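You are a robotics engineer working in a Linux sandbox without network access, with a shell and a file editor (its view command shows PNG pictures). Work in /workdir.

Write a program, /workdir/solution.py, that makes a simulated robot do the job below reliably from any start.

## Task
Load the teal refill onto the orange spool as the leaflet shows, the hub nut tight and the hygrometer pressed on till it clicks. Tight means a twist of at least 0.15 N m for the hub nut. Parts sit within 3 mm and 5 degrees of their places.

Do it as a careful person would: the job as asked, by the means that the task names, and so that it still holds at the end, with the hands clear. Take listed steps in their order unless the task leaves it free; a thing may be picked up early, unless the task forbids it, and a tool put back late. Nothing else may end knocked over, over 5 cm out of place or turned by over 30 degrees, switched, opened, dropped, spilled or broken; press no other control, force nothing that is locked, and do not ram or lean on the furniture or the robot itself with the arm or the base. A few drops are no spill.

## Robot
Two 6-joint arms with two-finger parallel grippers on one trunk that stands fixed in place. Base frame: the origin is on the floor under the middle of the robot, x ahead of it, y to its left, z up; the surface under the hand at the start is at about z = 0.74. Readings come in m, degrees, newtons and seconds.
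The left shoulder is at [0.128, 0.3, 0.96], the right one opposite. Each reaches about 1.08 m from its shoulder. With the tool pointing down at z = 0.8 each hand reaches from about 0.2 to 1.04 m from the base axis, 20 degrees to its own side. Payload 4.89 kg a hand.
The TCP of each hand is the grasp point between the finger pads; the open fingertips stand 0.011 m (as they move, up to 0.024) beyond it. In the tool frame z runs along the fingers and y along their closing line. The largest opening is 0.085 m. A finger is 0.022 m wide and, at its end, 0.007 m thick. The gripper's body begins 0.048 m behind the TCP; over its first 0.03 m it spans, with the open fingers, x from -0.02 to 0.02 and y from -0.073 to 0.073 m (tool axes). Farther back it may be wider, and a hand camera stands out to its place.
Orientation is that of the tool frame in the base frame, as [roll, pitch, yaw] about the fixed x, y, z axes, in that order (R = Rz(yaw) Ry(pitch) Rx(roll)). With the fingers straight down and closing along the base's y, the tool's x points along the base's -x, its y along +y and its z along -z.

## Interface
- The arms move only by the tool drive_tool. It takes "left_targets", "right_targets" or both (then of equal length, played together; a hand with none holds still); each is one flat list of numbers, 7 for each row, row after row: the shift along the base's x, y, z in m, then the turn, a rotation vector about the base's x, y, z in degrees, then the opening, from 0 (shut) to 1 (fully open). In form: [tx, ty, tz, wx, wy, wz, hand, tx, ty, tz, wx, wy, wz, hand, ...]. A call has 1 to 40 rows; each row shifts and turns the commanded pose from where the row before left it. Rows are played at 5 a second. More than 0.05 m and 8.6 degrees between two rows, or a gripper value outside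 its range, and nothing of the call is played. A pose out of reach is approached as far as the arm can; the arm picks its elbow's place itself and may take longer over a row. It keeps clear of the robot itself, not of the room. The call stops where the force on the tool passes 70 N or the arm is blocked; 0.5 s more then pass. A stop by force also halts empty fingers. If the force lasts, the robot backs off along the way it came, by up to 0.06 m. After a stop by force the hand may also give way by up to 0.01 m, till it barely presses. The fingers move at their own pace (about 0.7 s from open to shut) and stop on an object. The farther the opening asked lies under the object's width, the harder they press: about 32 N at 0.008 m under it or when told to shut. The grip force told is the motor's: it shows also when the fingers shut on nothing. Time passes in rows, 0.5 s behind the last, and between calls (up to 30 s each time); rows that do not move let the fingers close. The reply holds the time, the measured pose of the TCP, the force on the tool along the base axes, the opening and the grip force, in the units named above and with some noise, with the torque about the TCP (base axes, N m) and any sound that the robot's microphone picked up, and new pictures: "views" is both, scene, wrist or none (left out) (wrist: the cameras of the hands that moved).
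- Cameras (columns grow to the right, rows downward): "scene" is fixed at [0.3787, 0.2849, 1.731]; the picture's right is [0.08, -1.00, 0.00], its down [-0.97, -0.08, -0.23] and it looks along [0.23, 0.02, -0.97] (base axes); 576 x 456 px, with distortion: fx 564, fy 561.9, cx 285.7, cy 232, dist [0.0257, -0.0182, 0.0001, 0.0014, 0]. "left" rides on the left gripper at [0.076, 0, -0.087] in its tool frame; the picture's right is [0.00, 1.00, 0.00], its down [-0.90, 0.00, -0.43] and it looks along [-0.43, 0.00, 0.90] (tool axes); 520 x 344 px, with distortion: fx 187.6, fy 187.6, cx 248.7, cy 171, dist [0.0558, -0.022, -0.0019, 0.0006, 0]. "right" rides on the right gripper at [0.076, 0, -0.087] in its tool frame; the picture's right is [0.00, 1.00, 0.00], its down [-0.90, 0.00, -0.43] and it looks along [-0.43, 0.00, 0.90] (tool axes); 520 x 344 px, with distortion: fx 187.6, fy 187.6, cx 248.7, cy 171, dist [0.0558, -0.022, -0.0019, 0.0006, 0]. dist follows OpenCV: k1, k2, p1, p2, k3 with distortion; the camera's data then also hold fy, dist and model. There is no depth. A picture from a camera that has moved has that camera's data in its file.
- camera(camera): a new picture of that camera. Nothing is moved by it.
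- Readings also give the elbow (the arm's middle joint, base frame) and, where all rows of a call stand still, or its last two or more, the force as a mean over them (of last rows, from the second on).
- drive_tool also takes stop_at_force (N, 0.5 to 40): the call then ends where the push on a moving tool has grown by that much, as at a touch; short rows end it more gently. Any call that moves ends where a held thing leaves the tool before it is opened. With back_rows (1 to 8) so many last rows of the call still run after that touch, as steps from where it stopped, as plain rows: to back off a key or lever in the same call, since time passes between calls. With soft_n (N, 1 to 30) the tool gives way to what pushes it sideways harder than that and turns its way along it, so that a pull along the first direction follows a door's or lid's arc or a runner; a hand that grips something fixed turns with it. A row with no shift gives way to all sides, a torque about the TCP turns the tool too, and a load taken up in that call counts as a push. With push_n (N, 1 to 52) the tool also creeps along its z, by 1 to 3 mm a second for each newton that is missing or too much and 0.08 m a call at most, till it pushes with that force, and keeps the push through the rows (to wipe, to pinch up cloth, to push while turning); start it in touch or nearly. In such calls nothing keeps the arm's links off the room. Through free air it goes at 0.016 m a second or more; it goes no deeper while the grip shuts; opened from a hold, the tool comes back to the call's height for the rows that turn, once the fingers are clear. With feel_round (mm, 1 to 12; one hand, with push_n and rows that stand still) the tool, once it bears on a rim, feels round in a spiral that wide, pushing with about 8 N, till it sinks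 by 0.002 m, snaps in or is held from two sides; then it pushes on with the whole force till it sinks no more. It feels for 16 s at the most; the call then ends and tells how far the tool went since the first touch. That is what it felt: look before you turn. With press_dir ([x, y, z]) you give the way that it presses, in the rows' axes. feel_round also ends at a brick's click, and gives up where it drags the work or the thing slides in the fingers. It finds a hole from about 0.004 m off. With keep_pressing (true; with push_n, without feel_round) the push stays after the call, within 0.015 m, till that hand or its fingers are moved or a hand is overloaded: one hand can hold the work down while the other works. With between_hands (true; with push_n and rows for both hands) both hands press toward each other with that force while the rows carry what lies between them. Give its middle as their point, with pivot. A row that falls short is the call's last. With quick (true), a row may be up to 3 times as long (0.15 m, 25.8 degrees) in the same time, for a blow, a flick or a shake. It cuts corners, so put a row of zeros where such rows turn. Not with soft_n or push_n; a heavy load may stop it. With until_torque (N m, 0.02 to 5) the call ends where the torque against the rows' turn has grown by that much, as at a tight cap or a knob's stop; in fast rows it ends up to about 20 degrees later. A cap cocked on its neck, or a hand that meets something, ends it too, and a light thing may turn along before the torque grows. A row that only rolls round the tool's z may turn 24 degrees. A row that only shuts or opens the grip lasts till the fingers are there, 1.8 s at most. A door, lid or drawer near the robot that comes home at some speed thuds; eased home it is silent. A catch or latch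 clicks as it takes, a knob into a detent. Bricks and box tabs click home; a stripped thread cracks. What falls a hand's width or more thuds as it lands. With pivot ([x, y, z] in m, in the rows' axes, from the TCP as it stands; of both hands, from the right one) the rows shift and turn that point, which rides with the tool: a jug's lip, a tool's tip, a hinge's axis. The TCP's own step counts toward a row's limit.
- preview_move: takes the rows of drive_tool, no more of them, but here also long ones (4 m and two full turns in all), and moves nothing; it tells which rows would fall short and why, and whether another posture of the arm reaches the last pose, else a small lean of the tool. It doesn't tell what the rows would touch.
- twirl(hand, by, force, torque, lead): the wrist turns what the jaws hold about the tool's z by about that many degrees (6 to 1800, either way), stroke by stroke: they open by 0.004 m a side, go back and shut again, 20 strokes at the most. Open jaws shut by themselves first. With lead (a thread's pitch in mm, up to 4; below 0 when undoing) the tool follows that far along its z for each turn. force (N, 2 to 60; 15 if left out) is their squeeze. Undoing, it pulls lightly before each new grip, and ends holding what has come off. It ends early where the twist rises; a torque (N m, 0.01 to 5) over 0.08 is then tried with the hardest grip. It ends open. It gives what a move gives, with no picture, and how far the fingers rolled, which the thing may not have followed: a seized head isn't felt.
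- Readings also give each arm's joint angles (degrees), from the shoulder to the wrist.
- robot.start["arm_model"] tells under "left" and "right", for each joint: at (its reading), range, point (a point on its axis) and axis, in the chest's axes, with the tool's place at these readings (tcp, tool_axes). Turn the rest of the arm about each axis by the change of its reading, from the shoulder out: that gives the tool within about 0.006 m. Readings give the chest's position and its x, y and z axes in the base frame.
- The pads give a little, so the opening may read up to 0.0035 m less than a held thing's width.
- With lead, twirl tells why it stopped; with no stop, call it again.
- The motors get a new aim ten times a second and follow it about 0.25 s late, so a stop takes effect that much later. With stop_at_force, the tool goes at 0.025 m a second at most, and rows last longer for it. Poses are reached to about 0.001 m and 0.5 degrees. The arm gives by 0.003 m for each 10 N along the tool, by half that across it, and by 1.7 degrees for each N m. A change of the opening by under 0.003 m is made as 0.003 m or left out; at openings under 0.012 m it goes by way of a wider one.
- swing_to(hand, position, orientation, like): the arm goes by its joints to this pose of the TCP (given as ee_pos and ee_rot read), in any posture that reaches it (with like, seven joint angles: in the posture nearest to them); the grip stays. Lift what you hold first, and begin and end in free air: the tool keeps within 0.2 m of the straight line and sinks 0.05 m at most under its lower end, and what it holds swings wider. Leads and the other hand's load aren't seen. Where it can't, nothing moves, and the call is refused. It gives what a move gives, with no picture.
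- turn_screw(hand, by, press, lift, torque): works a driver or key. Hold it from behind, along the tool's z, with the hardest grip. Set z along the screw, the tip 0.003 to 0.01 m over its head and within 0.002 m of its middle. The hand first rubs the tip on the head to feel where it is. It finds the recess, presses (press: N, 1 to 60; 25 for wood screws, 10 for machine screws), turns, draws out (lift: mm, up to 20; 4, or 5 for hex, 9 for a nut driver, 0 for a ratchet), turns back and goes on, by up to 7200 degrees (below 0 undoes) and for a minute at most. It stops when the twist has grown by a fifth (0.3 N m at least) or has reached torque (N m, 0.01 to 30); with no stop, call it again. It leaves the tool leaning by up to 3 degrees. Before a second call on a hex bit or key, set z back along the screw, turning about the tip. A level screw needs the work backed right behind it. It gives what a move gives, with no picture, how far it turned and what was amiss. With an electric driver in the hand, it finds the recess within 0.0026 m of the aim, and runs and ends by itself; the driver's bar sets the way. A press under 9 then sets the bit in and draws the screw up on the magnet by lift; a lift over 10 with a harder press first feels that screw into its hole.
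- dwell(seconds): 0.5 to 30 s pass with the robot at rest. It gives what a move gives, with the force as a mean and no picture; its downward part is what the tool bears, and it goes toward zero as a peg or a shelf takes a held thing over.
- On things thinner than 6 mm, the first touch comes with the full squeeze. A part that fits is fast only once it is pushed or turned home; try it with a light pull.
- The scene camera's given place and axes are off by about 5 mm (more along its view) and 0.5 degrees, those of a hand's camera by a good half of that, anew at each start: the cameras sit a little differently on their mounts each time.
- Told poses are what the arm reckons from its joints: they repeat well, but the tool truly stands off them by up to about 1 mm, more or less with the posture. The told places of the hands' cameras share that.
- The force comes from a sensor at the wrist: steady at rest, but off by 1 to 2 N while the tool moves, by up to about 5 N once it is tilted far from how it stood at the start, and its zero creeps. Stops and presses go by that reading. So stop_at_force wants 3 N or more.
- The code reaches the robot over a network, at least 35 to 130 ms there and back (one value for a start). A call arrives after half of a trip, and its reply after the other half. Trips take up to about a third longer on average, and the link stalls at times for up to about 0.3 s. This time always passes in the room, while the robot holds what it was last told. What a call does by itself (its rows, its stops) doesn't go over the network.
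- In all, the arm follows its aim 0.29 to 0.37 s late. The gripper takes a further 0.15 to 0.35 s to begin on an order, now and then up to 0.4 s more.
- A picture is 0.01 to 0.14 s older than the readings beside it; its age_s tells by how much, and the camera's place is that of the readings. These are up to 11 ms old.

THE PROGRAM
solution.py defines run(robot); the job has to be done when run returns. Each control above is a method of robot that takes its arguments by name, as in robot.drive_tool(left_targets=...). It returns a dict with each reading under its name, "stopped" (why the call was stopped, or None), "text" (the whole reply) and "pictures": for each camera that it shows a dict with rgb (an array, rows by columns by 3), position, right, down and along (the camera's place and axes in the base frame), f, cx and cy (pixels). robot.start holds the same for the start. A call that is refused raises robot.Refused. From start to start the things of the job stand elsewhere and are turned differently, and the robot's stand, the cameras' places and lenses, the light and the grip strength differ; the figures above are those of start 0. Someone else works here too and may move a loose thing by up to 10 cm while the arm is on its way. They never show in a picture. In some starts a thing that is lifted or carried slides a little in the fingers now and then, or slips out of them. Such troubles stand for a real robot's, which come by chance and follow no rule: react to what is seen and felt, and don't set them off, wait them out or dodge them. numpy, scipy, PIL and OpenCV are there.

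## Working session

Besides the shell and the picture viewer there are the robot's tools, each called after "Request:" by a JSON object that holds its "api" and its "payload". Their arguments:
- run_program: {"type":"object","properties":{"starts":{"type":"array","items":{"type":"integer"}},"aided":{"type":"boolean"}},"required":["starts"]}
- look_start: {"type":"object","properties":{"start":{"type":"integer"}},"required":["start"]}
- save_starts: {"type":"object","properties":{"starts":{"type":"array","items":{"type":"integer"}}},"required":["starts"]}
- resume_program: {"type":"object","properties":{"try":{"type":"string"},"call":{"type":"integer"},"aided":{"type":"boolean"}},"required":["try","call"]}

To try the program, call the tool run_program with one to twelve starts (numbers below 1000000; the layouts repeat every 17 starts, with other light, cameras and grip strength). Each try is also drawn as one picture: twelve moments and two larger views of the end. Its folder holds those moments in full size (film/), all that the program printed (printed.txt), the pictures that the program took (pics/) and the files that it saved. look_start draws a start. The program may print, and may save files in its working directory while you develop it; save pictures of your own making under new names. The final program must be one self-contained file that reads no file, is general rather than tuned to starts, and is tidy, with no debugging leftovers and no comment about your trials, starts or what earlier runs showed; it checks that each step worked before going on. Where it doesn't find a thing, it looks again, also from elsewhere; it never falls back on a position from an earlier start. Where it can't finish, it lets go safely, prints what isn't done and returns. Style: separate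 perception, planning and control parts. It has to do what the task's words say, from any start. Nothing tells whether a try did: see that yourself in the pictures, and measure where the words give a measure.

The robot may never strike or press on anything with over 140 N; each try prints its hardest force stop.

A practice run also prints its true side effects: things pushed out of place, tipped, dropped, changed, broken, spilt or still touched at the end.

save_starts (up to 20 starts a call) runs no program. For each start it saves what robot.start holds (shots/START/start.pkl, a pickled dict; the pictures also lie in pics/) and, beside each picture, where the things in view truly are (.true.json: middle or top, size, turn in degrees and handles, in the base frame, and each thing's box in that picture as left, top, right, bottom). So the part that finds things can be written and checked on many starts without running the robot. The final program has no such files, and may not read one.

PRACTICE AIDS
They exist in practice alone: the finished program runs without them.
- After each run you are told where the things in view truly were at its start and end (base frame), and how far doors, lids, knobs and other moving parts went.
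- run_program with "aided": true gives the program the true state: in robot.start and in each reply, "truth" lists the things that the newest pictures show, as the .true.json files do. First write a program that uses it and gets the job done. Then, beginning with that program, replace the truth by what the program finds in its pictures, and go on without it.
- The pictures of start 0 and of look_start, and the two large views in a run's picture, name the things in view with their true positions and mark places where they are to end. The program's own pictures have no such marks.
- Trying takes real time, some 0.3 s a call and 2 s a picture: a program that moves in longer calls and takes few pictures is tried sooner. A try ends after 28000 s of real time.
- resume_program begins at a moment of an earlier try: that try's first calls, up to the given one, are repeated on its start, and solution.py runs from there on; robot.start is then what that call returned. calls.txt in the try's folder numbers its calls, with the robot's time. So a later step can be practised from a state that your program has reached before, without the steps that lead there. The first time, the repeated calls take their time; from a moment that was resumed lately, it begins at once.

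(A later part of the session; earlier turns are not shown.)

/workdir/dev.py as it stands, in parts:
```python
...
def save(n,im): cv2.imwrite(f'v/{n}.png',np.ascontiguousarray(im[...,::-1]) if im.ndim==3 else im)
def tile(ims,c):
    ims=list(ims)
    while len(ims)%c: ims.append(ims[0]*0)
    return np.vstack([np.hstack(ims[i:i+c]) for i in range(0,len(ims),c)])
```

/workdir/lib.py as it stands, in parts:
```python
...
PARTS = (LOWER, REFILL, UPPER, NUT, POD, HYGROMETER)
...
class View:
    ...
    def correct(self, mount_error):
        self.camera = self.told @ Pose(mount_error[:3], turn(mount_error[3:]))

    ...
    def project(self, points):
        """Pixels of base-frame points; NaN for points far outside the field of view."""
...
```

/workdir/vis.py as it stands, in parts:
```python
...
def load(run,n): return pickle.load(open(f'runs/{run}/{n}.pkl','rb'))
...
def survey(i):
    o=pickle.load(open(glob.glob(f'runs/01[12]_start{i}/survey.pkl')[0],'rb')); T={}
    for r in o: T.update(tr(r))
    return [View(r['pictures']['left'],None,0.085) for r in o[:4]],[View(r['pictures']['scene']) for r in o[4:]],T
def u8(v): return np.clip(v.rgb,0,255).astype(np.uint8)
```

```bash
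cd /workdir; cat src/d_find.py src/e_plan.py src/f_control.py src/z_dev.py
```

```text
# =============================================================================
# Perception: finding the board and the parts
# =============================================================================

class Map:
    """A level grid over the work place, onto which views are drawn."""

    def __init__(self, x_range, y_range, step):
        self.step = step
        self.x, self.y = np.meshgrid(np.arange(*x_range, step), np.arange(*y_range, step), indexing="ij")

    def pixels(self, view, height):
        return view.project(np.stack([self.x, self.y, np.full_like(self.x, height)], -1))

    def draw(self, views, material, height):
        """How much the views show a material at this height, and where they show anything."""
        found, seen = np.zeros(self.x.shape), np.zeros(self.x.shape)
        for view in views:
            pixels = self.pixels(view, height)
            shown = view.shows(pixels)
            found += view.material_at(material, pixels) * shown
            seen += shown
        return found / np.maximum(seen, 1), np.minimum(seen, 1)

    def offsets(self, reach):
        count = int(np.ceil(reach / self.step))
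        return np.mgrid[-count:count + 1, -count:count + 1] * self.step

    @staticmethod
    def mean(values, shown, stencil, unseen):
        """Mean of the shown values under a stencil; it tends to unseen where little is shown."""
        stencil = (stencil / stencil.sum()).astype(np.float32)
        total, weight = (cv2.filter2D(a.astype(np.float32), -1, stencil, borderType=cv2.BORDER_CONSTANT)
                         for a in (values * shown, shown))
        return (total + 0.15 * unseen * (1 - weight)) / (weight + 0.15 * (1 - weight))

    def place(self, index, height):
        return np.array([self.x.flat[index], self.y.flat[index], height])

    def peaks(self, score, floor, count):
        top = score >= cv2.dilate(score.astype(np.float32), np.ones((7, 7), np.uint8)) - 1e-6
        indices = np.flatnonzero(top & (score > floor))
        return indices[np.argsort(-score.flat[indices])][:count]


def find_board(views):
    """Pose of the middle of the spool board's top, and how clearly it showed (0 to 1)."""
    grid = Map((0.15, 1.15), (-0.05, 0.90), 0.003)
    height = TABLE_Z + BOARD_THICKNESS
    wood, seen = np.zeros(grid.x.shape), np.zeros(grid.x.shape)
    for view in views:
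        pixels = grid.pixels(view, height)
        rgb = view.colour_at(pixels)
        uncovered = 1 - np.maximum(likeness(ORANGE, rgb), likeness(TEAL, rgb))
        shown = view.shows(pixels) * uncovered * (0.3 if view.tool is None else 1)
        wood += likeness(WOOD, rgb) * shown
        seen += shown
    wood, seen = wood / np.maximum(seen, 1e-6), np.minimum(seen / 0.3, 1)
    dx, dy = grid.offsets(0.26)
    best, clearest = None, 0.0
    for yaw in np.arange(-12.0, 12.1, 1.0):
        cos, sin, _ = heading(yaw)
        beyond = np.maximum(np.abs(dx * cos + dy * sin) - BOARD_SIZE[0] / 2,
                            np.abs(dy * cos - dx * sin) - BOARD_SIZE[1] / 2)
        score = (grid.mean(wood, seen, (beyond < 0) * np.where(beyond > -0.015, 1.0, 0.15), 0.0)
                 - grid.mean(wood, seen, (0 < beyond) & (beyond < 0.015), 0.5))
        if score.max() > clearest:
            best, clearest = upright(grid.place(score.argmax(), height), yaw), float(score.max())
    return best, clearest


# Level rings by which an upright part is spotted: material, height, inner and outer radius.
SIGNS = {
    LOWER: ((ORANGE, 0.004, 0.0, 0.068),),
    REFILL: ((TEAL, 0.039, 0.043, 0.061),),
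    UPPER: ((ORANGE, 0.008, 0.022, 0.068),),
    NUT: ((BLACK, 0.008, 0.019, 0.028),),
    POD: ((SLOTS, 0.020, 0.0, 0.012), (SLOTS, 0.045, 0.0, 0.012), (WHITE, 0.083, 0.0, 0.013)),
    HYGROMETER: ((BLACK, 0.014, 0.011, 0.019), (DISPLAY, 0.015, 0.0, 0.008)),
}
RECOGNISED = 0.30


def lying_pod(centre, bearing):
    """The pod on its side, with its cap toward bearing."""
    return Pose(centre - heading(bearing) * POD.height / 2, turn(Z * bearing) @ turn(Y * 90))


def spot(views, part, grid, level, allowed, count):
    """Likely poses of a part that rests at this level, the likeliest first."""
    dx, dy = grid.offsets(max(part.radius, part.height / 2) + 0.016)

    def contrast(drawn, inside):
        gap = ndimage.distance_transform_edt(~inside) * grid.step
        around = grid.mean(*drawn, (0.004 < gap) & (gap < 0.013), 0.3)
        return np.maximum(grid.mean(*drawn, inside, 0.0) - 0.6 * around, 0.0)

    radius = np.hypot(dx, dy)
    scores = [contrast(grid.draw(views, material, level + height), (inner <= radius) & (radius <= outer))
              for material, height, inner, outer in SIGNS[part]]
    score = np.prod(scores, 0) ** (1 / len(scores)) * allowed
    poses = [upright(grid.place(index, level)) for index in grid.peaks(score, 0.15, count)]
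    if part is POD:
        slots, white = (grid.draw(views, material, level + 0.02) for material in (SLOTS, WHITE))
        white = white[0] * (1 - slots[0]), white[1]
        bearings, scores = np.arange(0, 360, 15), []
        for cos, sin, _ in heading(bearings):
            along, within = dx * cos + dy * sin + POD.height / 2, np.abs(dy * cos - dx * sin) < 0.012
            band, cap = (within & (tube.low < along) & (along < tube.high) for tube in POD.tubes[2:])
            scores.append(np.sqrt(contrast(slots, band) * contrast(white, cap)) * allowed)
        poses += [lying_pod(grid.place(index, level + POD.radius), bearings[np.argmax(scores, 0).flat[index]])
                  for index in grid.peaks(np.max(scores, 0), 0.15, count)]
    return poses


def agreement(views, part, pose, others):
    """How well the colours inside a part's outline suit it (0 to 1), by its worst material too."""
    centre, size = part.centre(pose), np.hypot(part.radius, part.height / 2)
    samples = []
    for view in views:
        sheet = np.mgrid[-1:1:31j, -1:1:31j].reshape(2, -1).T * size
        points = centre + sheet @ turn(swing(Z, centre - view.camera.p))[:, :2].T
        _, material, owner = cast_rays(view.camera.p, unit(points - view.camera.p), [(part, pose), *others])
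        pixels = view.project(points)[None]
        seen = (owner == 0) & view.shows(pixels)[0]
        samples += [(stuff, view.material_at(stuff, pixels[:, seen & (material == stuff)], plausibility)[0])
                    for stuff in set(material[seen])]
    by_material = [np.concatenate([v for s, v in samples if s == stuff]) for stuff in {s for s, _ in samples}]
    means = [values.mean() for values in by_material if len(values) >= 15]
    return float(np.sqrt(np.mean(means) * min(means))) if means else 0.0


def turned_to_pattern(views, part, pose):
    """The pose turned about its axis so that holes, straps or display lie where the views show them."""
    if part in (NUT, POD):
        return pose
    material, radii, height, repeats = {
        REFILL: (TEAL, (0.047, 0.052, 0.057), REFILL.height, 4),
        HYGROMETER: (BLACK, (0.009, 0.010, 0.011), HYGROMETER.height, 2),
    }.get(part, (ORANGE, (0.051, 0.055, 0.059), SIGNS[part][0][1], HOLE_COUNT))
    angles = np.arange(360.0)
    ring = pose.apply(np.array(radii)[:, None, None] * heading(angles) + Z * height)
    gaps, seen = np.zeros(360 // repeats), np.full(360 // repeats, 1e-6)
    for view in views:
        pixels = view.project(ring)
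        shown = view.shows(pixels)
        gaps += ((1 - view.material_at(material, pixels)) * shown).reshape(-1, len(gaps)).sum(0)
        seen += shown.reshape(-1, len(gaps)).sum(0)
    profile = np.maximum(gaps / seen - np.median(gaps / seen), 0.0) ** 2
    phase = np.angle(profile @ np.exp(1j * np.radians(repeats * angles[:len(gaps)])), deg=True) / repeats
    return pose.turned(pose.axis * phase)


def scored_fit(views, part, belief, others, start=None, reaches=(6, 4, 3, 2, 1.5)):
    """A fit whose quality also counts the colours within the outline."""
    start = turned_to_pattern(views, part, belief.pose if start is None else start)
    rough = fit_part(views, part, belief, others, reaches[:2], start)
    start = turned_to_pattern(views, part, rough.pose)
    fit = fit_part(views, part, belief, others, reaches[2:], start)
    evidence = min(1.0, fit.count / 40)
    return Fit(fit.pose, evidence * fit.quality * agreement(views, part, fit.pose, others) ** 0.7, fit.count)


def on_ground(scene, part, pose):
    """The pose made level and set on the board or the table."""
    centre = part.centre(pose)
    ground = float(scene.ground(centre))
    if part is POD and pose.tilt > 45:
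        bearing = np.degrees(np.arctan2(pose.axis[1], pose.axis[0]))
        return lying_pod(np.array([centre[0], centre[1], ground + POD.radius]), bearing)
    return upright([centre[0], centre[1], ground], pose.yaw)


def examine(views, part, guess, scene, thorough=True):
    """The best fit near a guess: resting level if that suits the pictures, else aslant."""
    others = scene.bodies(part)
    level = on_ground(scene, part, guess)
    best = scored_fit(views, part, resting(level), others)
    if not thorough:
        return best
    starts = [best.pose if best.quality > RECOGNISED else guess, guess]
    if best.quality < 0.6:
        centre = part.centre(guess)
        slant = np.degrees(np.arcsin(min(0.45, 0.012 / part.radius)))
        starts += [guess.turned(slant * way, centre) for way in heading(np.arange(0, 360, 60))]
    aslant = max((scored_fit(views, part, loose(start), others) for start in starts), key=lambda fit: fit.quality)
    sunk = TABLE_Z - part.lowest(aslant.pose) > 0.005
    differs = (angle_between(aslant.pose.axis, level.axis) > 2.5
               or abs(part.centre(aslant.pose)[2] - part.centre(level)[2]) > 0.004)
    return aslant if differs and not sunk and aslant.quality > best.quality + 0.05 else best


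def find_part(views, part, scene, near=None, levels=(0.0,)):
    """The best fit of a part anywhere on or around the board, or within 0.16 m of near."""
    middle, reach = (scene.board.p, 0.42) if near is None else (near, 0.24)
    grid = Map(middle[0] + np.array([-reach, reach]), middle[1] + np.array([-reach, reach]), 0.003)
    points = np.stack([grid.x, grid.y, np.full_like(grid.x, TABLE_Z)], -1)
    allowed = (((points - scene.board.p) @ scene.board.R[:, 0] < BOARD_SIZE[0] / 2 + 0.08) & (grid.y < scene.wall + 0.02)
               & (np.hypot(grid.x - middle[0], grid.y - middle[1]) < reach - (0.0 if near is None else 0.08)))
    guesses = [pose for level in levels for pose in spot(views, part, grid, scene.board.p[2] + level, allowed, 3)]
    ranked = sorted(guesses, key=lambda guess: -examine(views, part, guess, scene, thorough=False).quality)
    fits = [examine(views, part, guess, scene) for guess in ranked[:2]]
    trace_fits(part, fits)  #DEV
    return max(fits, key=lambda fit: fit.quality, default=None)


# =============================================================================
# Planning
# =============================================================================

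CARRY_HEIGHT = 0.852
LEAFLET_SLOPE = 0.46
LEAFLET_TOP = 1.02
MAX_YAW = 142.0
CAMERA_BULK = 0.028


class Scene:
    """What is known of the work place: the board and the last seen pose of each part."""

    def __init__(self, board):
        self.board = board
        self.poses = {}

    def bodies(self, without=None):
        return [(part, pose) for part, pose in self.poses.items() if part is not without]

    def beyond_board(self, points):
        """How far points lie outside the board's outline; negative over the board."""
        local = (np.asarray(points) - self.board.p) @ self.board.R
        return (np.abs(local[..., :2]) - BOARD_SIZE / 2).max(-1)

    def ground(self, points, margin=0.0):
        return np.where(self.beyond_board(points) < margin, self.board.p[2], TABLE_Z)

    @property
    def wall(self):
        """The wall stands just left of the board's leftmost corner."""
        return self.board.p[1] + np.abs(self.board.R[1, :2]) @ BOARD_SIZE / 2

    def intrusion(self, points, radius):
        """How far balls reach out of the free room: leaflets lean behind and right of the board."""
        local = (points - self.board.p) @ self.board.R
        lean = LEAFLET_SLOPE * local[:, 2]
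        behind = local[:, 0] + radius - BOARD_SIZE[0] / 2 - 0.015 - lean
        beside = np.minimum(radius - local[:, 1] - BOARD_SIZE[1] / 2 - 0.07, local[:, 0] + radius - lean + 0.05)
        return np.maximum(np.minimum(np.maximum(behind, beside), LEAFLET_TOP + radius - points[:, 2]), 0.0)

    def seat(self, part, yaw=0.0):
        """Where a part belongs on the spool."""
        return self.poses[LOWER] @ upright(Z * part.seat, yaw)


class ArmShape:
    """Where the wrist of the left arm stands for a tool pose."""

    def __init__(self, start):
        model = start["arm_model"]["left"]
        points = np.array(model["point"]) + start["chest position"]
        tcp, across = np.array(model["tcp"]) + start["chest position"], np.array(model["axis"][1])
        tool_axis = np.array(model["tool_axes"])[:, 2]
        self.shoulder = points[0]
        self.tool_length = (tcp - points[5]) @ tool_axis
        self.tool_offset = (points[0] - points[5]) @ across
        self.elbow_offset = (points[4] - points[5]) @ across
        self.wrist_length = np.linalg.norm(tcp - self.tool_length * tool_axis - points[5])
        self.reach = sum(np.linalg.norm(np.cross(points[b] - points[a], across)) for a, b in ((1, 3), (3, 4)))

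    def balls(self, tool):
        """Centres and radii of balls around the wrist, or None where the arm cannot take the pose."""
        wrist = tool.p - self.tool_length * tool.axis
        away = wrist - self.shoulder
        span = np.hypot(away[0], away[1])
        if span < self.tool_offset + 0.08:
            return None
        bearing = np.degrees(np.arctan2(away[1], away[0]) + np.arcsin(self.tool_offset / span))
        across = heading(bearing + 90)
        link = unit(np.cross(tool.axis, across))
        joint = wrist - self.wrist_length * link
        forearm_end = joint + self.elbow_offset * across
        roll = np.degrees(np.arctan2(tool.R[:, 1] @ link, -tool.R[:, 0] @ link))
        if abs(roll) > 166 or np.linalg.norm(forearm_end - self.shoulder) > self.reach - 0.01:
            return None
        centres = [tool.apply(-0.18 * Z), wrist, wrist - 0.025 * tool.axis, joint, forearm_end + 0.03 * across]
        return np.array(centres), np.array([0.045, 0.05, 0.05, 0.055, 0.04])


class Planner:
    def __init__(self, scene, arm):
        self.scene, self.arm = scene, arm

    def room_cost(self, tool, width):
        """Cost of a tool pose for nearing the wall, the leaflets and the table; inf where it is barred."""
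        balls = self.arm.balls(tool)
        if balls is None or abs(tool_angles(tool)[0]) > MAX_YAW:
            return np.inf
        hand = tool.apply(np.concatenate(gripper_blocks(width))[::3])
        points = np.concatenate([hand, [tool.apply(CAMERA_MOUNT.p)], balls[0]])
        radii = np.concatenate([np.zeros(len(hand)), [CAMERA_BULK], balls[1]])
        to_wall = self.scene.wall - (points[:, 1] + radii).max()
        to_ground = (points[:, 2] - radii - self.scene.ground(points, 0.003)).min()
        if to_wall < 0 or to_ground < 0.001:
            return np.inf
        intrusion = np.sort(self.scene.intrusion(points, radii))
        return 20 * max(0.0, 0.012 - to_wall) + 30 * intrusion[-1] + 30 * intrusion.mean()

    def part_gap(self, tool, width, without):
        """Smallest distance from the hand to any part but one."""
        hand, camera = tool.apply(np.concatenate(gripper_blocks(width))), tool.apply([CAMERA_MOUNT.p])
        return min((min(part.distance(pose, hand), part.distance(pose, camera) - CAMERA_BULK)
                    for part, pose in self.scene.bodies(without)
                    if np.linalg.norm(pose.p - tool.p) < part.radius + 0.2), default=1.0)

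    def viewpoint(self, target, yaw=0.0, distance=0.12):
        """A tool pose that shows target clear of the fingers, drawn back from wall and leaflets."""
        tool = tool_pose(target + Z * distance + 0.03 * heading(yaw), yaw)
        tool.p[2] = max(tool.p[2], CARRY_HEIGHT + fingertip_reach(0.0))
        home = self.home(tool)
        return next((t for t in [tool, *tool_path(tool, home, 0.01)] if self.room_cost(t, MAX_OPENING) < 0.01), home)

    def home(self, tool):
        """The same orientation at a place where the hand can turn freely."""
        place = self.scene.board.apply([-0.10, -0.09, 0.0])
        return Pose(np.array([place[0], place[1], tool.p[2]]), tool.R)

    def route(self, start, goal, width, load=None):
        """Corners of a way that rises, crosses above all parts and ends over goal. A load is (part, grip)."""
        def lowest(tool):
            hand = tool.apply(np.concatenate(gripper_blocks(width)))[:, 2].min()
            camera = tool.apply(CAMERA_MOUNT.p)[2] - CAMERA_BULK
            return min(hand, camera, load[0].lowest(tool @ load[1]) if load else np.inf)

        level = max(CARRY_HEIGHT + t.p[2] - lowest(t) for t in [start, *tool_path(start, goal, 1.0, 15.0)])
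        ends = [t.shifted(Z * max(0.0, level - t.p[2])) for t in (start, goal)]
        allowed = max(self.room_cost(t, width) for t in ends) + 0.1
        if all(self.room_cost(t, width) <= allowed for t in tool_path(*ends, 0.04, 20.0)):
            return ends
        return [ends[0], self.home(ends[0]), self.home(ends[1]), ends[1]]


# =============================================================================
# Control
# =============================================================================

class Setback(Exception):
    """A step did not go as planned; it may be tried again."""


class Hand:
    """One arm with its gripper, driven by absolute tool poses."""

    def __init__(self, robot, side):
        self.robot, self.side = robot, side
        self.reply = robot.start
        self.opening = min(self.width, MAX_OPENING)

    def reading(self, name):
        return np.array(self.reply[f"{self.side}_{name}"], float)

    @property
    def pose(self):
        return Pose(self.reading("ee_pos"), Rotation.from_euler("xyz", self.reading("ee_rot"), degrees=True).as_matrix())

    @property
    def width(self):
        return float(self.reading("width"))

    def heard(self, *sounds):
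        return any(sound in line for line in self.reply["text"].splitlines() if "heard" in line for sound in sounds)

    def drive(self, rows, **options):
        """Play rows of shift and turn. Returns whether a touch that the options ask for ended them."""
        rows = [[*map(float, row), self.opening / MAX_OPENING] for row in rows]
        for first in range(0, len(rows), 40):
            targets = [value for row in rows[first:first + 40] for value in row]
            try:
                self.reply = self.robot.drive_tool(**{f"{self.side}_targets": targets}, **options)
            except self.robot.Refused as refusal:
                raise Setback(f"a move was refused: {refusal}") from refusal
            trace(self, options)  #DEV
            stop = self.reply["stopped"]
            if stop and "as was asked" in stop:
                return True
            if stop:
                raise Setback(stop)
        return False

    def _rows(self, goals, step):
        poses = [self.pose]
        for goal in goals:
            poses += tool_path(poses[-1], goal, step)
        return [[*(b.p - a.p), *turn_vector(b.R @ a.R.T)] for a, b in zip(poses, poses[1:])]

    def move(self, *goals, step=0.04):
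        """Go through free air and come to rest."""
        self.drive(self._rows(goals, step) + [np.zeros(6)] * 2)

    def feel(self, goal, force, step=0.003):
        """Go slowly toward goal. Returns whether a touch ended the move."""
        return self.drive(self._rows([goal], step), stop_at_force=force)

    def set_opening(self, opening):
        self.opening = float(np.clip(opening, 0.0, MAX_OPENING))
        self.drive([np.zeros(6)] * 2)

    def picture(self):
        return self.robot.camera(camera=self.side)["pictures"][self.side]


import pickle  #DEV
def trace(hand, options):  #DEV
    r = hand.reply; s = hand.side  #DEV
    extra = [l[:150] for l in r['text'].split('\n') if not l.startswith(('clock', 'left_', 'right_', 'chest', 'left joints', 'right joints'))]  #DEV
    with open('trace.txt', 'a') as f: print(r['clock'], s, r[s + '_ee_pos'], r[s + '_ee_rot'], 'F', r[s + '_force'], 'T', r[s + '_ft_torque'], 'w', r[s + '_width'], r[s + '_grip_force'], options, extra, file=f)  #DEV
LAST=[]  #DEV
def trace_fits(part, fits): LAST[:] = fits  #DEV
```

```bash
cd /workdir; cat vis.py dev.py t10.py; cat last.sh
```

```text
from lib import *
from dev import *
def load(run,n): return pickle.load(open(f'runs/{run}/{n}.pkl','rb'))
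def tpose(part,t):
    return upright([t['centre'][0],t['centre'][1],t['centre'][2]-part.height/2],t['yaw'])
def tr(r): return {t['name']:t for t in r['truth']}
def draw(view,part,pose,others=(),size=420,cover=True):
    e=visible_edges(view,part,pose,others); px=view.project(e.points)
    c=view.project(part.centre(pose)); rad=max(part.radius,part.height/2)*1.45/view.pixel_size(part.centre(pose))
    k=size/(2*rad); M=np.array([[-k,0,size/2+k*c[0]],[0,-k,size/2+k*c[1]]])
    im=np.clip(view.rgb/255,0,1)**0.7*255
    if cover: im[...,2]+=view.covered*40
    im=cv2.warpAffine(np.clip(im,0,255).astype(np.uint8),M,(size,size),flags=cv2.INTER_CUBIC)
    if len(px):
        off,st=measure_edges(view,e,2)
        for p,o,s in zip(px,off,st):
            q=M@np.append(p,1); cv2.circle(im,(int(round(q[0])),int(round(q[1]))),1,(0,255,0) if abs(o)<0.7 and s>0.5 else (255,0,0),-1)
    return im
import glob
def survey(i):
    o=pickle.load(open(glob.glob(f'runs/01[12]_start{i}/survey.pkl')[0],'rb')); T={}
    for r in o: T.update(tr(r))
    return [View(r['pictures']['left'],None,0.085) for r in o[:4]],[View(r['pictures']['scene']) for r in o[4:]],T
def u8(v): return np.clip(v.rgb,0,255).astype(np.uint8)
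import pickle,cv2,numpy as np,json
def start(i): return pickle.load(open(f'shots/{i}/start.pkl','rb'))
def truths(i):
    t={}
    for c in ['scene','left','right']:
        for th in json.load(open(f'shots/{i}/pics/000_{c}.true.json'))['things']: t[th['name']]=th
    return t
def proj(pic,P):
    R=np.array([pic['right'],pic['down'],pic['along']],float); U,_,V=np.linalg.svd(R); R=U@V
    q=(np.asarray(P)-pic['position'])@R.T
    x=q[...,0]/q[...,2]; y=q[...,1]/q[...,2]; k1,k2,p1,p2,k3=pic['dist']; r2=x*x+y*y
    s=1+r2*(k1+r2*(k2+r2*k3))
    return np.stack([pic['f']*(x*s+2*p1*x*y+p2*(r2+2*x*x))+pic['cx'],pic['fy']*(y*s+p1*(r2+2*y*y)+2*p2*x*y)+pic['cy']],-1)
def top(pic,z,x0,x1,y0,y1,res):
    X,Y=np.meshgrid(np.arange(x1,x0,-res),np.arange(y1,y0,-res),indexing='ij')
    uv=proj(pic,np.stack([X,Y,X*0+z],-1)).astype(np.float32)
    return cv2.remap(pic['rgb'],uv[...,0],uv[...,1],cv2.INTER_CUBIC)
def up(i,f): return cv2.resize(i,None,fx=f,fy=f,interpolation=cv2.INTER_CUBIC)
def save(n,im): cv2.imwrite(f'v/{n}.png',np.ascontiguousarray(im[...,::-1]) if im.ndim==3 else im)
def tile(ims,c):
    ims=list(ims)
    while len(ims)%c: ims.append(ims[0]*0)
    return np.vstack([np.hstack(ims[i:i+c]) for i in range(0,len(ims),c)])
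from vis import *
import time,sys,lib
M=pickle.load(open('v/mounts.pkl','rb'))
for i in map(int,sys.argv[1:]):
    w,s,T=survey(i)
    for v in w: v.correct(M[i])
    t=time.time(); b,c=find_board(w+s[:1]); sc=Scene(b); out=f"{i} board {np.round((b.p-T['spool board']['centre'])[:2]*1000)} {b.yaw-T['spool board']['yaw']-90:.0f} {c:.2f}|"
    for p in PARTS:
        f=find_part(w,p,sc)
        if f is None: out+=f' {p.name[:3]} NONE |'; continue
        sc.poses[p]=f.pose; e=(p.centre(f.pose)-T[p.name]['centre'])*1000
        oth=max([g.quality for g in lib.LAST if np.linalg.norm(p.centre(g.pose)-p.centre(f.pose))>0.03],default=0)
        dy=wrap(f.pose.yaw-T[p.name]['yaw'],{LOWER:36,UPPER:36,REFILL:90,HYGROMETER:180}.get(p,1e-3))
        out+=f" {p.name[:3]} {f.quality:.2f}/{oth:.2f} {np.linalg.norm(e):.1f}"+(f" y{dy:.0f}" if abs(dy)>1.5 else '')+(f" t{f.pose.tilt:.0f}/{T[p.name]['tilt']}" if f.pose.tilt>1 or T[p.name]['tilt'] else '')+(f" ax{np.round(f.pose.axis,1)}" if f.pose.tilt>60 else '')+' |'
    print(out,round(time.time()-t),flush=True)
#!/bin/bash
d=$(ls -d /workdir/runs/* | tail -1); echo $d; cut -c1-${1:-260} $d/printed.txt | sed 's/the force on the tool changed by as much as was asked.*/TOUCH/'
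```

View /workdir/start0/pics/000_scene.png

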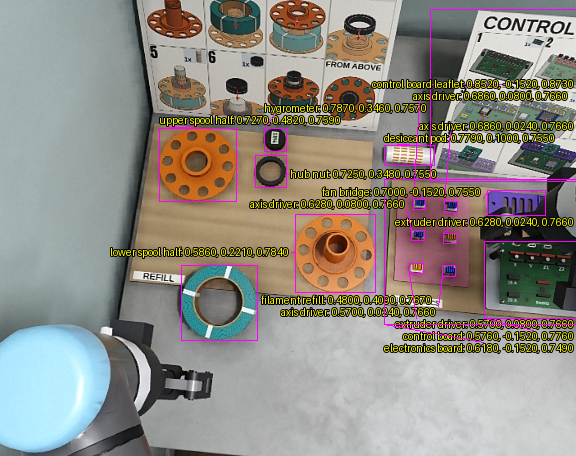

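```bash
cd /workdir; cat > t13.py <<'E'
from vis import *
for i in range(17,34):
    w,s,T=survey(i)
    b=T['spool board']
    print(i,i%17,'B',np.round(b['centre'][:2],3),round(b['yaw']+90,1),' '.join(f"{p.name[:3]}{np.round((np.array(T[p.name]['centre'])-[*b['centre'][:2],0])*1000).astype(int).tolist()}"+(f"t{T[p.name]['tilt']}" if T[p.name]['tilt'] else '') for p in PARTS))
print(T['filament refill']); print(T.keys())
E
python t13.py; ls runs; ls v | head -80
```

```text
17 0 B [0.653 0.37 ] 0.0 low[-67, -149, 784] fil[-173, 39, 767]t6 upp[74, 112, 759] hub[72, -22, 755] des[126, -270, 755]t90 hyg[134, -24, 757]
18 1 B [0.549 0.361] -1.0 low[-67, -124, 784] fil[-126, 58, 769] upp[76, 111, 759] hub[72, -23, 755] des[133, -95, 791] hyg[80, -186, 757]
19 2 B [0.603 0.37 ] 0.0 low[-144, -111, 784] fil[-130, 84, 769] upp[74, 112, 759] hub[72, -22, 755] des[-28, -148, 791] hyg[85, -209, 756]t27
20 3 B [0.557 0.363] -5.0 low[-132, -144, 784] fil[-125, 54, 769] upp[74, 127, 759] hub[69, -28, 755] des[99, -189, 791] hyg[45, -100, 757]
21 4 B [0.628 0.363] -2.0 low[-117, -113, 784] fil[-87, 56, 769] upp[77, 109, 759] hub[54, -17, 755] des[67, -86, 791] hyg[134, -174, 757]
22 5 B [0.591 0.42 ] 0.0 low[-65, -125, 784] fil[-136, 47, 769] upp[74, 113, 759] hub[114, -44, 755] des[91, -130, 791] hyg[3, -1, 757]
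23 6 B [0.561 0.467] 5.0 low[-55, -131, 784] fil[-132, 27, 769] upp[64, 118, 759] hub[54, -15, 755] des[144, -137, 791] hyg[129, -52, 757]
24 7 B [0.652 0.359] 2.0 low[-62, -126, 784] fil[-150, 67, 769] upp[71, 114, 759] hub[73, -20, 755] des[138, -13, 791] hyg[79, -101, 757]
25 8 B [0.654 0.367] -2.0 low[-69, -123, 784] fil[-140, 52, 769] upp[77, 110, 759] hub[98, -19, 755] des[137, -268, 757]t88 hyg[52, -123, 757]
26 9 B [0.585 0.465] 0.0 low[-60, -133, 784] fil[-116, 45, 769] upp[74, 112, 759] hub[72, -22, 755] des[75, -191, 791] hyg[106, -107, 757]
27 10 B [0.653 0.42 ] 0.0 low[-96, -117, 784] fil[-129, 68, 769] upp[57, 139, 759] hub[109, -183, 755] des[124, -268, 782] hyg[112, -49, 757]
28 11 B [0.603 0.42 ] 0.0 low[-108, -157, 784] fil[-109, 60, 769] upp[74, 112, 759] hub[72, -22, 755] des[127, -121, 791] hyg[70, -88, 757]
29 12 B [0.755 0.369] 0.0 low[-84, -146, 784] fil[-96, 40, 769] upp[74, 113, 759] hub[72, -21, 755] des[131, -177, 791] hyg[106, -95, 757]
30 13 B [0.625 0.363] 2.0 low[-87, -107, 784] fil[-108, 74, 769] upp[71, 114, 759] hub[96, -20, 755] des[81, -191, 791] hyg[95, -102, 757]
31 14 B [0.574 0.465] 0.0 low[-167, -110, 783]t6 fil[-122, 120, 769] upp[73, 112, 759] hub[-10, -50, 755] des[142, -189, 791] hyg[-4, -183, 757]
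32 15 B [0.653 0.37 ] 0.0 low[-121, -101, 784] fil[-146, 94, 769] upp[74, 112, 759] hub[72, -22, 755] des[84, -202, 791] hyg[123, -91, 757]
33 16 B [0.653 0.37 ] 0.0 low[-66, -125, 784] fil[-122, 123, 769] upp[74, 112, 759] hub[72, -22, 755] des[53, -203, 791] hyg[104, -94, 757]
{'name': 'filament refill', 'centre': [0.531, 0.493, 0.769], 'size': [0.124, 0.124, 0.04], 'yaw': -35.0, 'tilt': 0, 'foot_top_z': [0.749, 0.789]}
dict_keys(['lower spool half', 'filament refill', 'upper spool half', 'desiccant pod', 'hub nut', 'hygrometer', 'spool board', 'spool leaflet', 'extruder driver', 'axis driver', 'computer module', 'control board', 'radio module', 'blade fuse', 'control board leaflet', 'electronics board', 'fan bridge'])
002_start7
003_start15
004_start7
005_start7
006_start7
007_start7
008_start7
009_start7
010_start21
010_start38
010_start4
011_start17
011_start18
011_start19
011_start20
011_start21
011_start22
011_start23
011_start24
011_start25
012_start26
012_start27
012_start28
012_start29
012_start30
012_start31
012_start32
012_start33
a.png
b.png
m0.png
m1.png
m2.png
mounts.pkl
o1
o2
s0.png
```

```bash
cd /workdir; cat t12.py; cat > t14.py <<'E'
from vis import *
M=pickle.load(open('v/mounts.pkl','rb'))
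ims=[]
for i in (17,19,20,23,25,27,29,31):
    w,s,T=survey(i)
    t=T['desiccant pod']
    for v in w[1:]:
        v.correct(M[i])
        c=v.project(np.array(t['centre']))
        if not np.isfinite(c).all(): c=np.zeros(2)
        k=2.4; Mx=np.array([[k,0,100-k*c[0]],[0,k,100-k*c[1]]])
        ims.append(cv2.warpAffine(u8(v),Mx,(200,200),flags=cv2.INTER_CUBIC))
save('a',tile(ims,6))
E
python t14.py
```

```text
from vis import *
M=pickle.load(open('v/mounts.pkl','rb'))
for i in range(17,34):
    w,s,T=survey(i)
    if T[POD.name]['tilt']: continue
    P=tpose(POD,T[POD.name]); out=f'{i} '
    for v in w[1:]:
        v.correct(M[i]); d=v.camera.p-P.p; a0=np.degrees(np.arctan2(d[1],d[0]))
        z,a=np.meshgrid(np.linspace(0.018,0.058,10),np.linspace(-40,40,10),indexing='ij')
        px=v.project(P.p+0.0152*heading(a+a0)+z[...,None]*Z)
        if v.shows(px).mean()<0.9: continue
        rgb=cv2.GaussianBlur(v.rgb,(0,0),0.6); warmth=(rgb[...,0]-rgb[...,2])/(rgb[...,0]+rgb[...,2]+16); win=np.ones((9,9),np.uint8)
        mk=cv2.morphologyEx(np.maximum(warmth,0),cv2.MORPH_TOPHAT,win); gp=cv2.morphologyEx(warmth,cv2.MORPH_BLACKHAT,win)*(warmth<.25)
        f=np.sqrt(cv2.GaussianBlur(mk,(0,0),2.5)*cv2.GaussianBlur(gp,(0,0),2.5))
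        c=np.log(v.colour_at(px).mean((0,1))+8); bp=v.project(np.array([[T[NUT.name]['centre'][0]-0.07+k*0.002,T[NUT.name]['centre'][1],0.749] for k in range(10)]))[None]
        cb=np.log(v.colour_at(bp).mean((0,1))+8)
        out+=f"| v{90-np.degrees(np.arctan2(d[2]-.04,np.hypot(*d[:2]))):.0f} f{v._lookup(f,px,0).mean():.3f} r{c[0]-c[1]:.2f} y{c[1]-c[2]:.2f} b{np.exp(c[0]):.0f} (f{v._lookup(f,bp,0).mean():.3f} r{cb[0]-cb[1]:.2f} y{cb[1]-cb[2]:.2f})"
    print(out)
```

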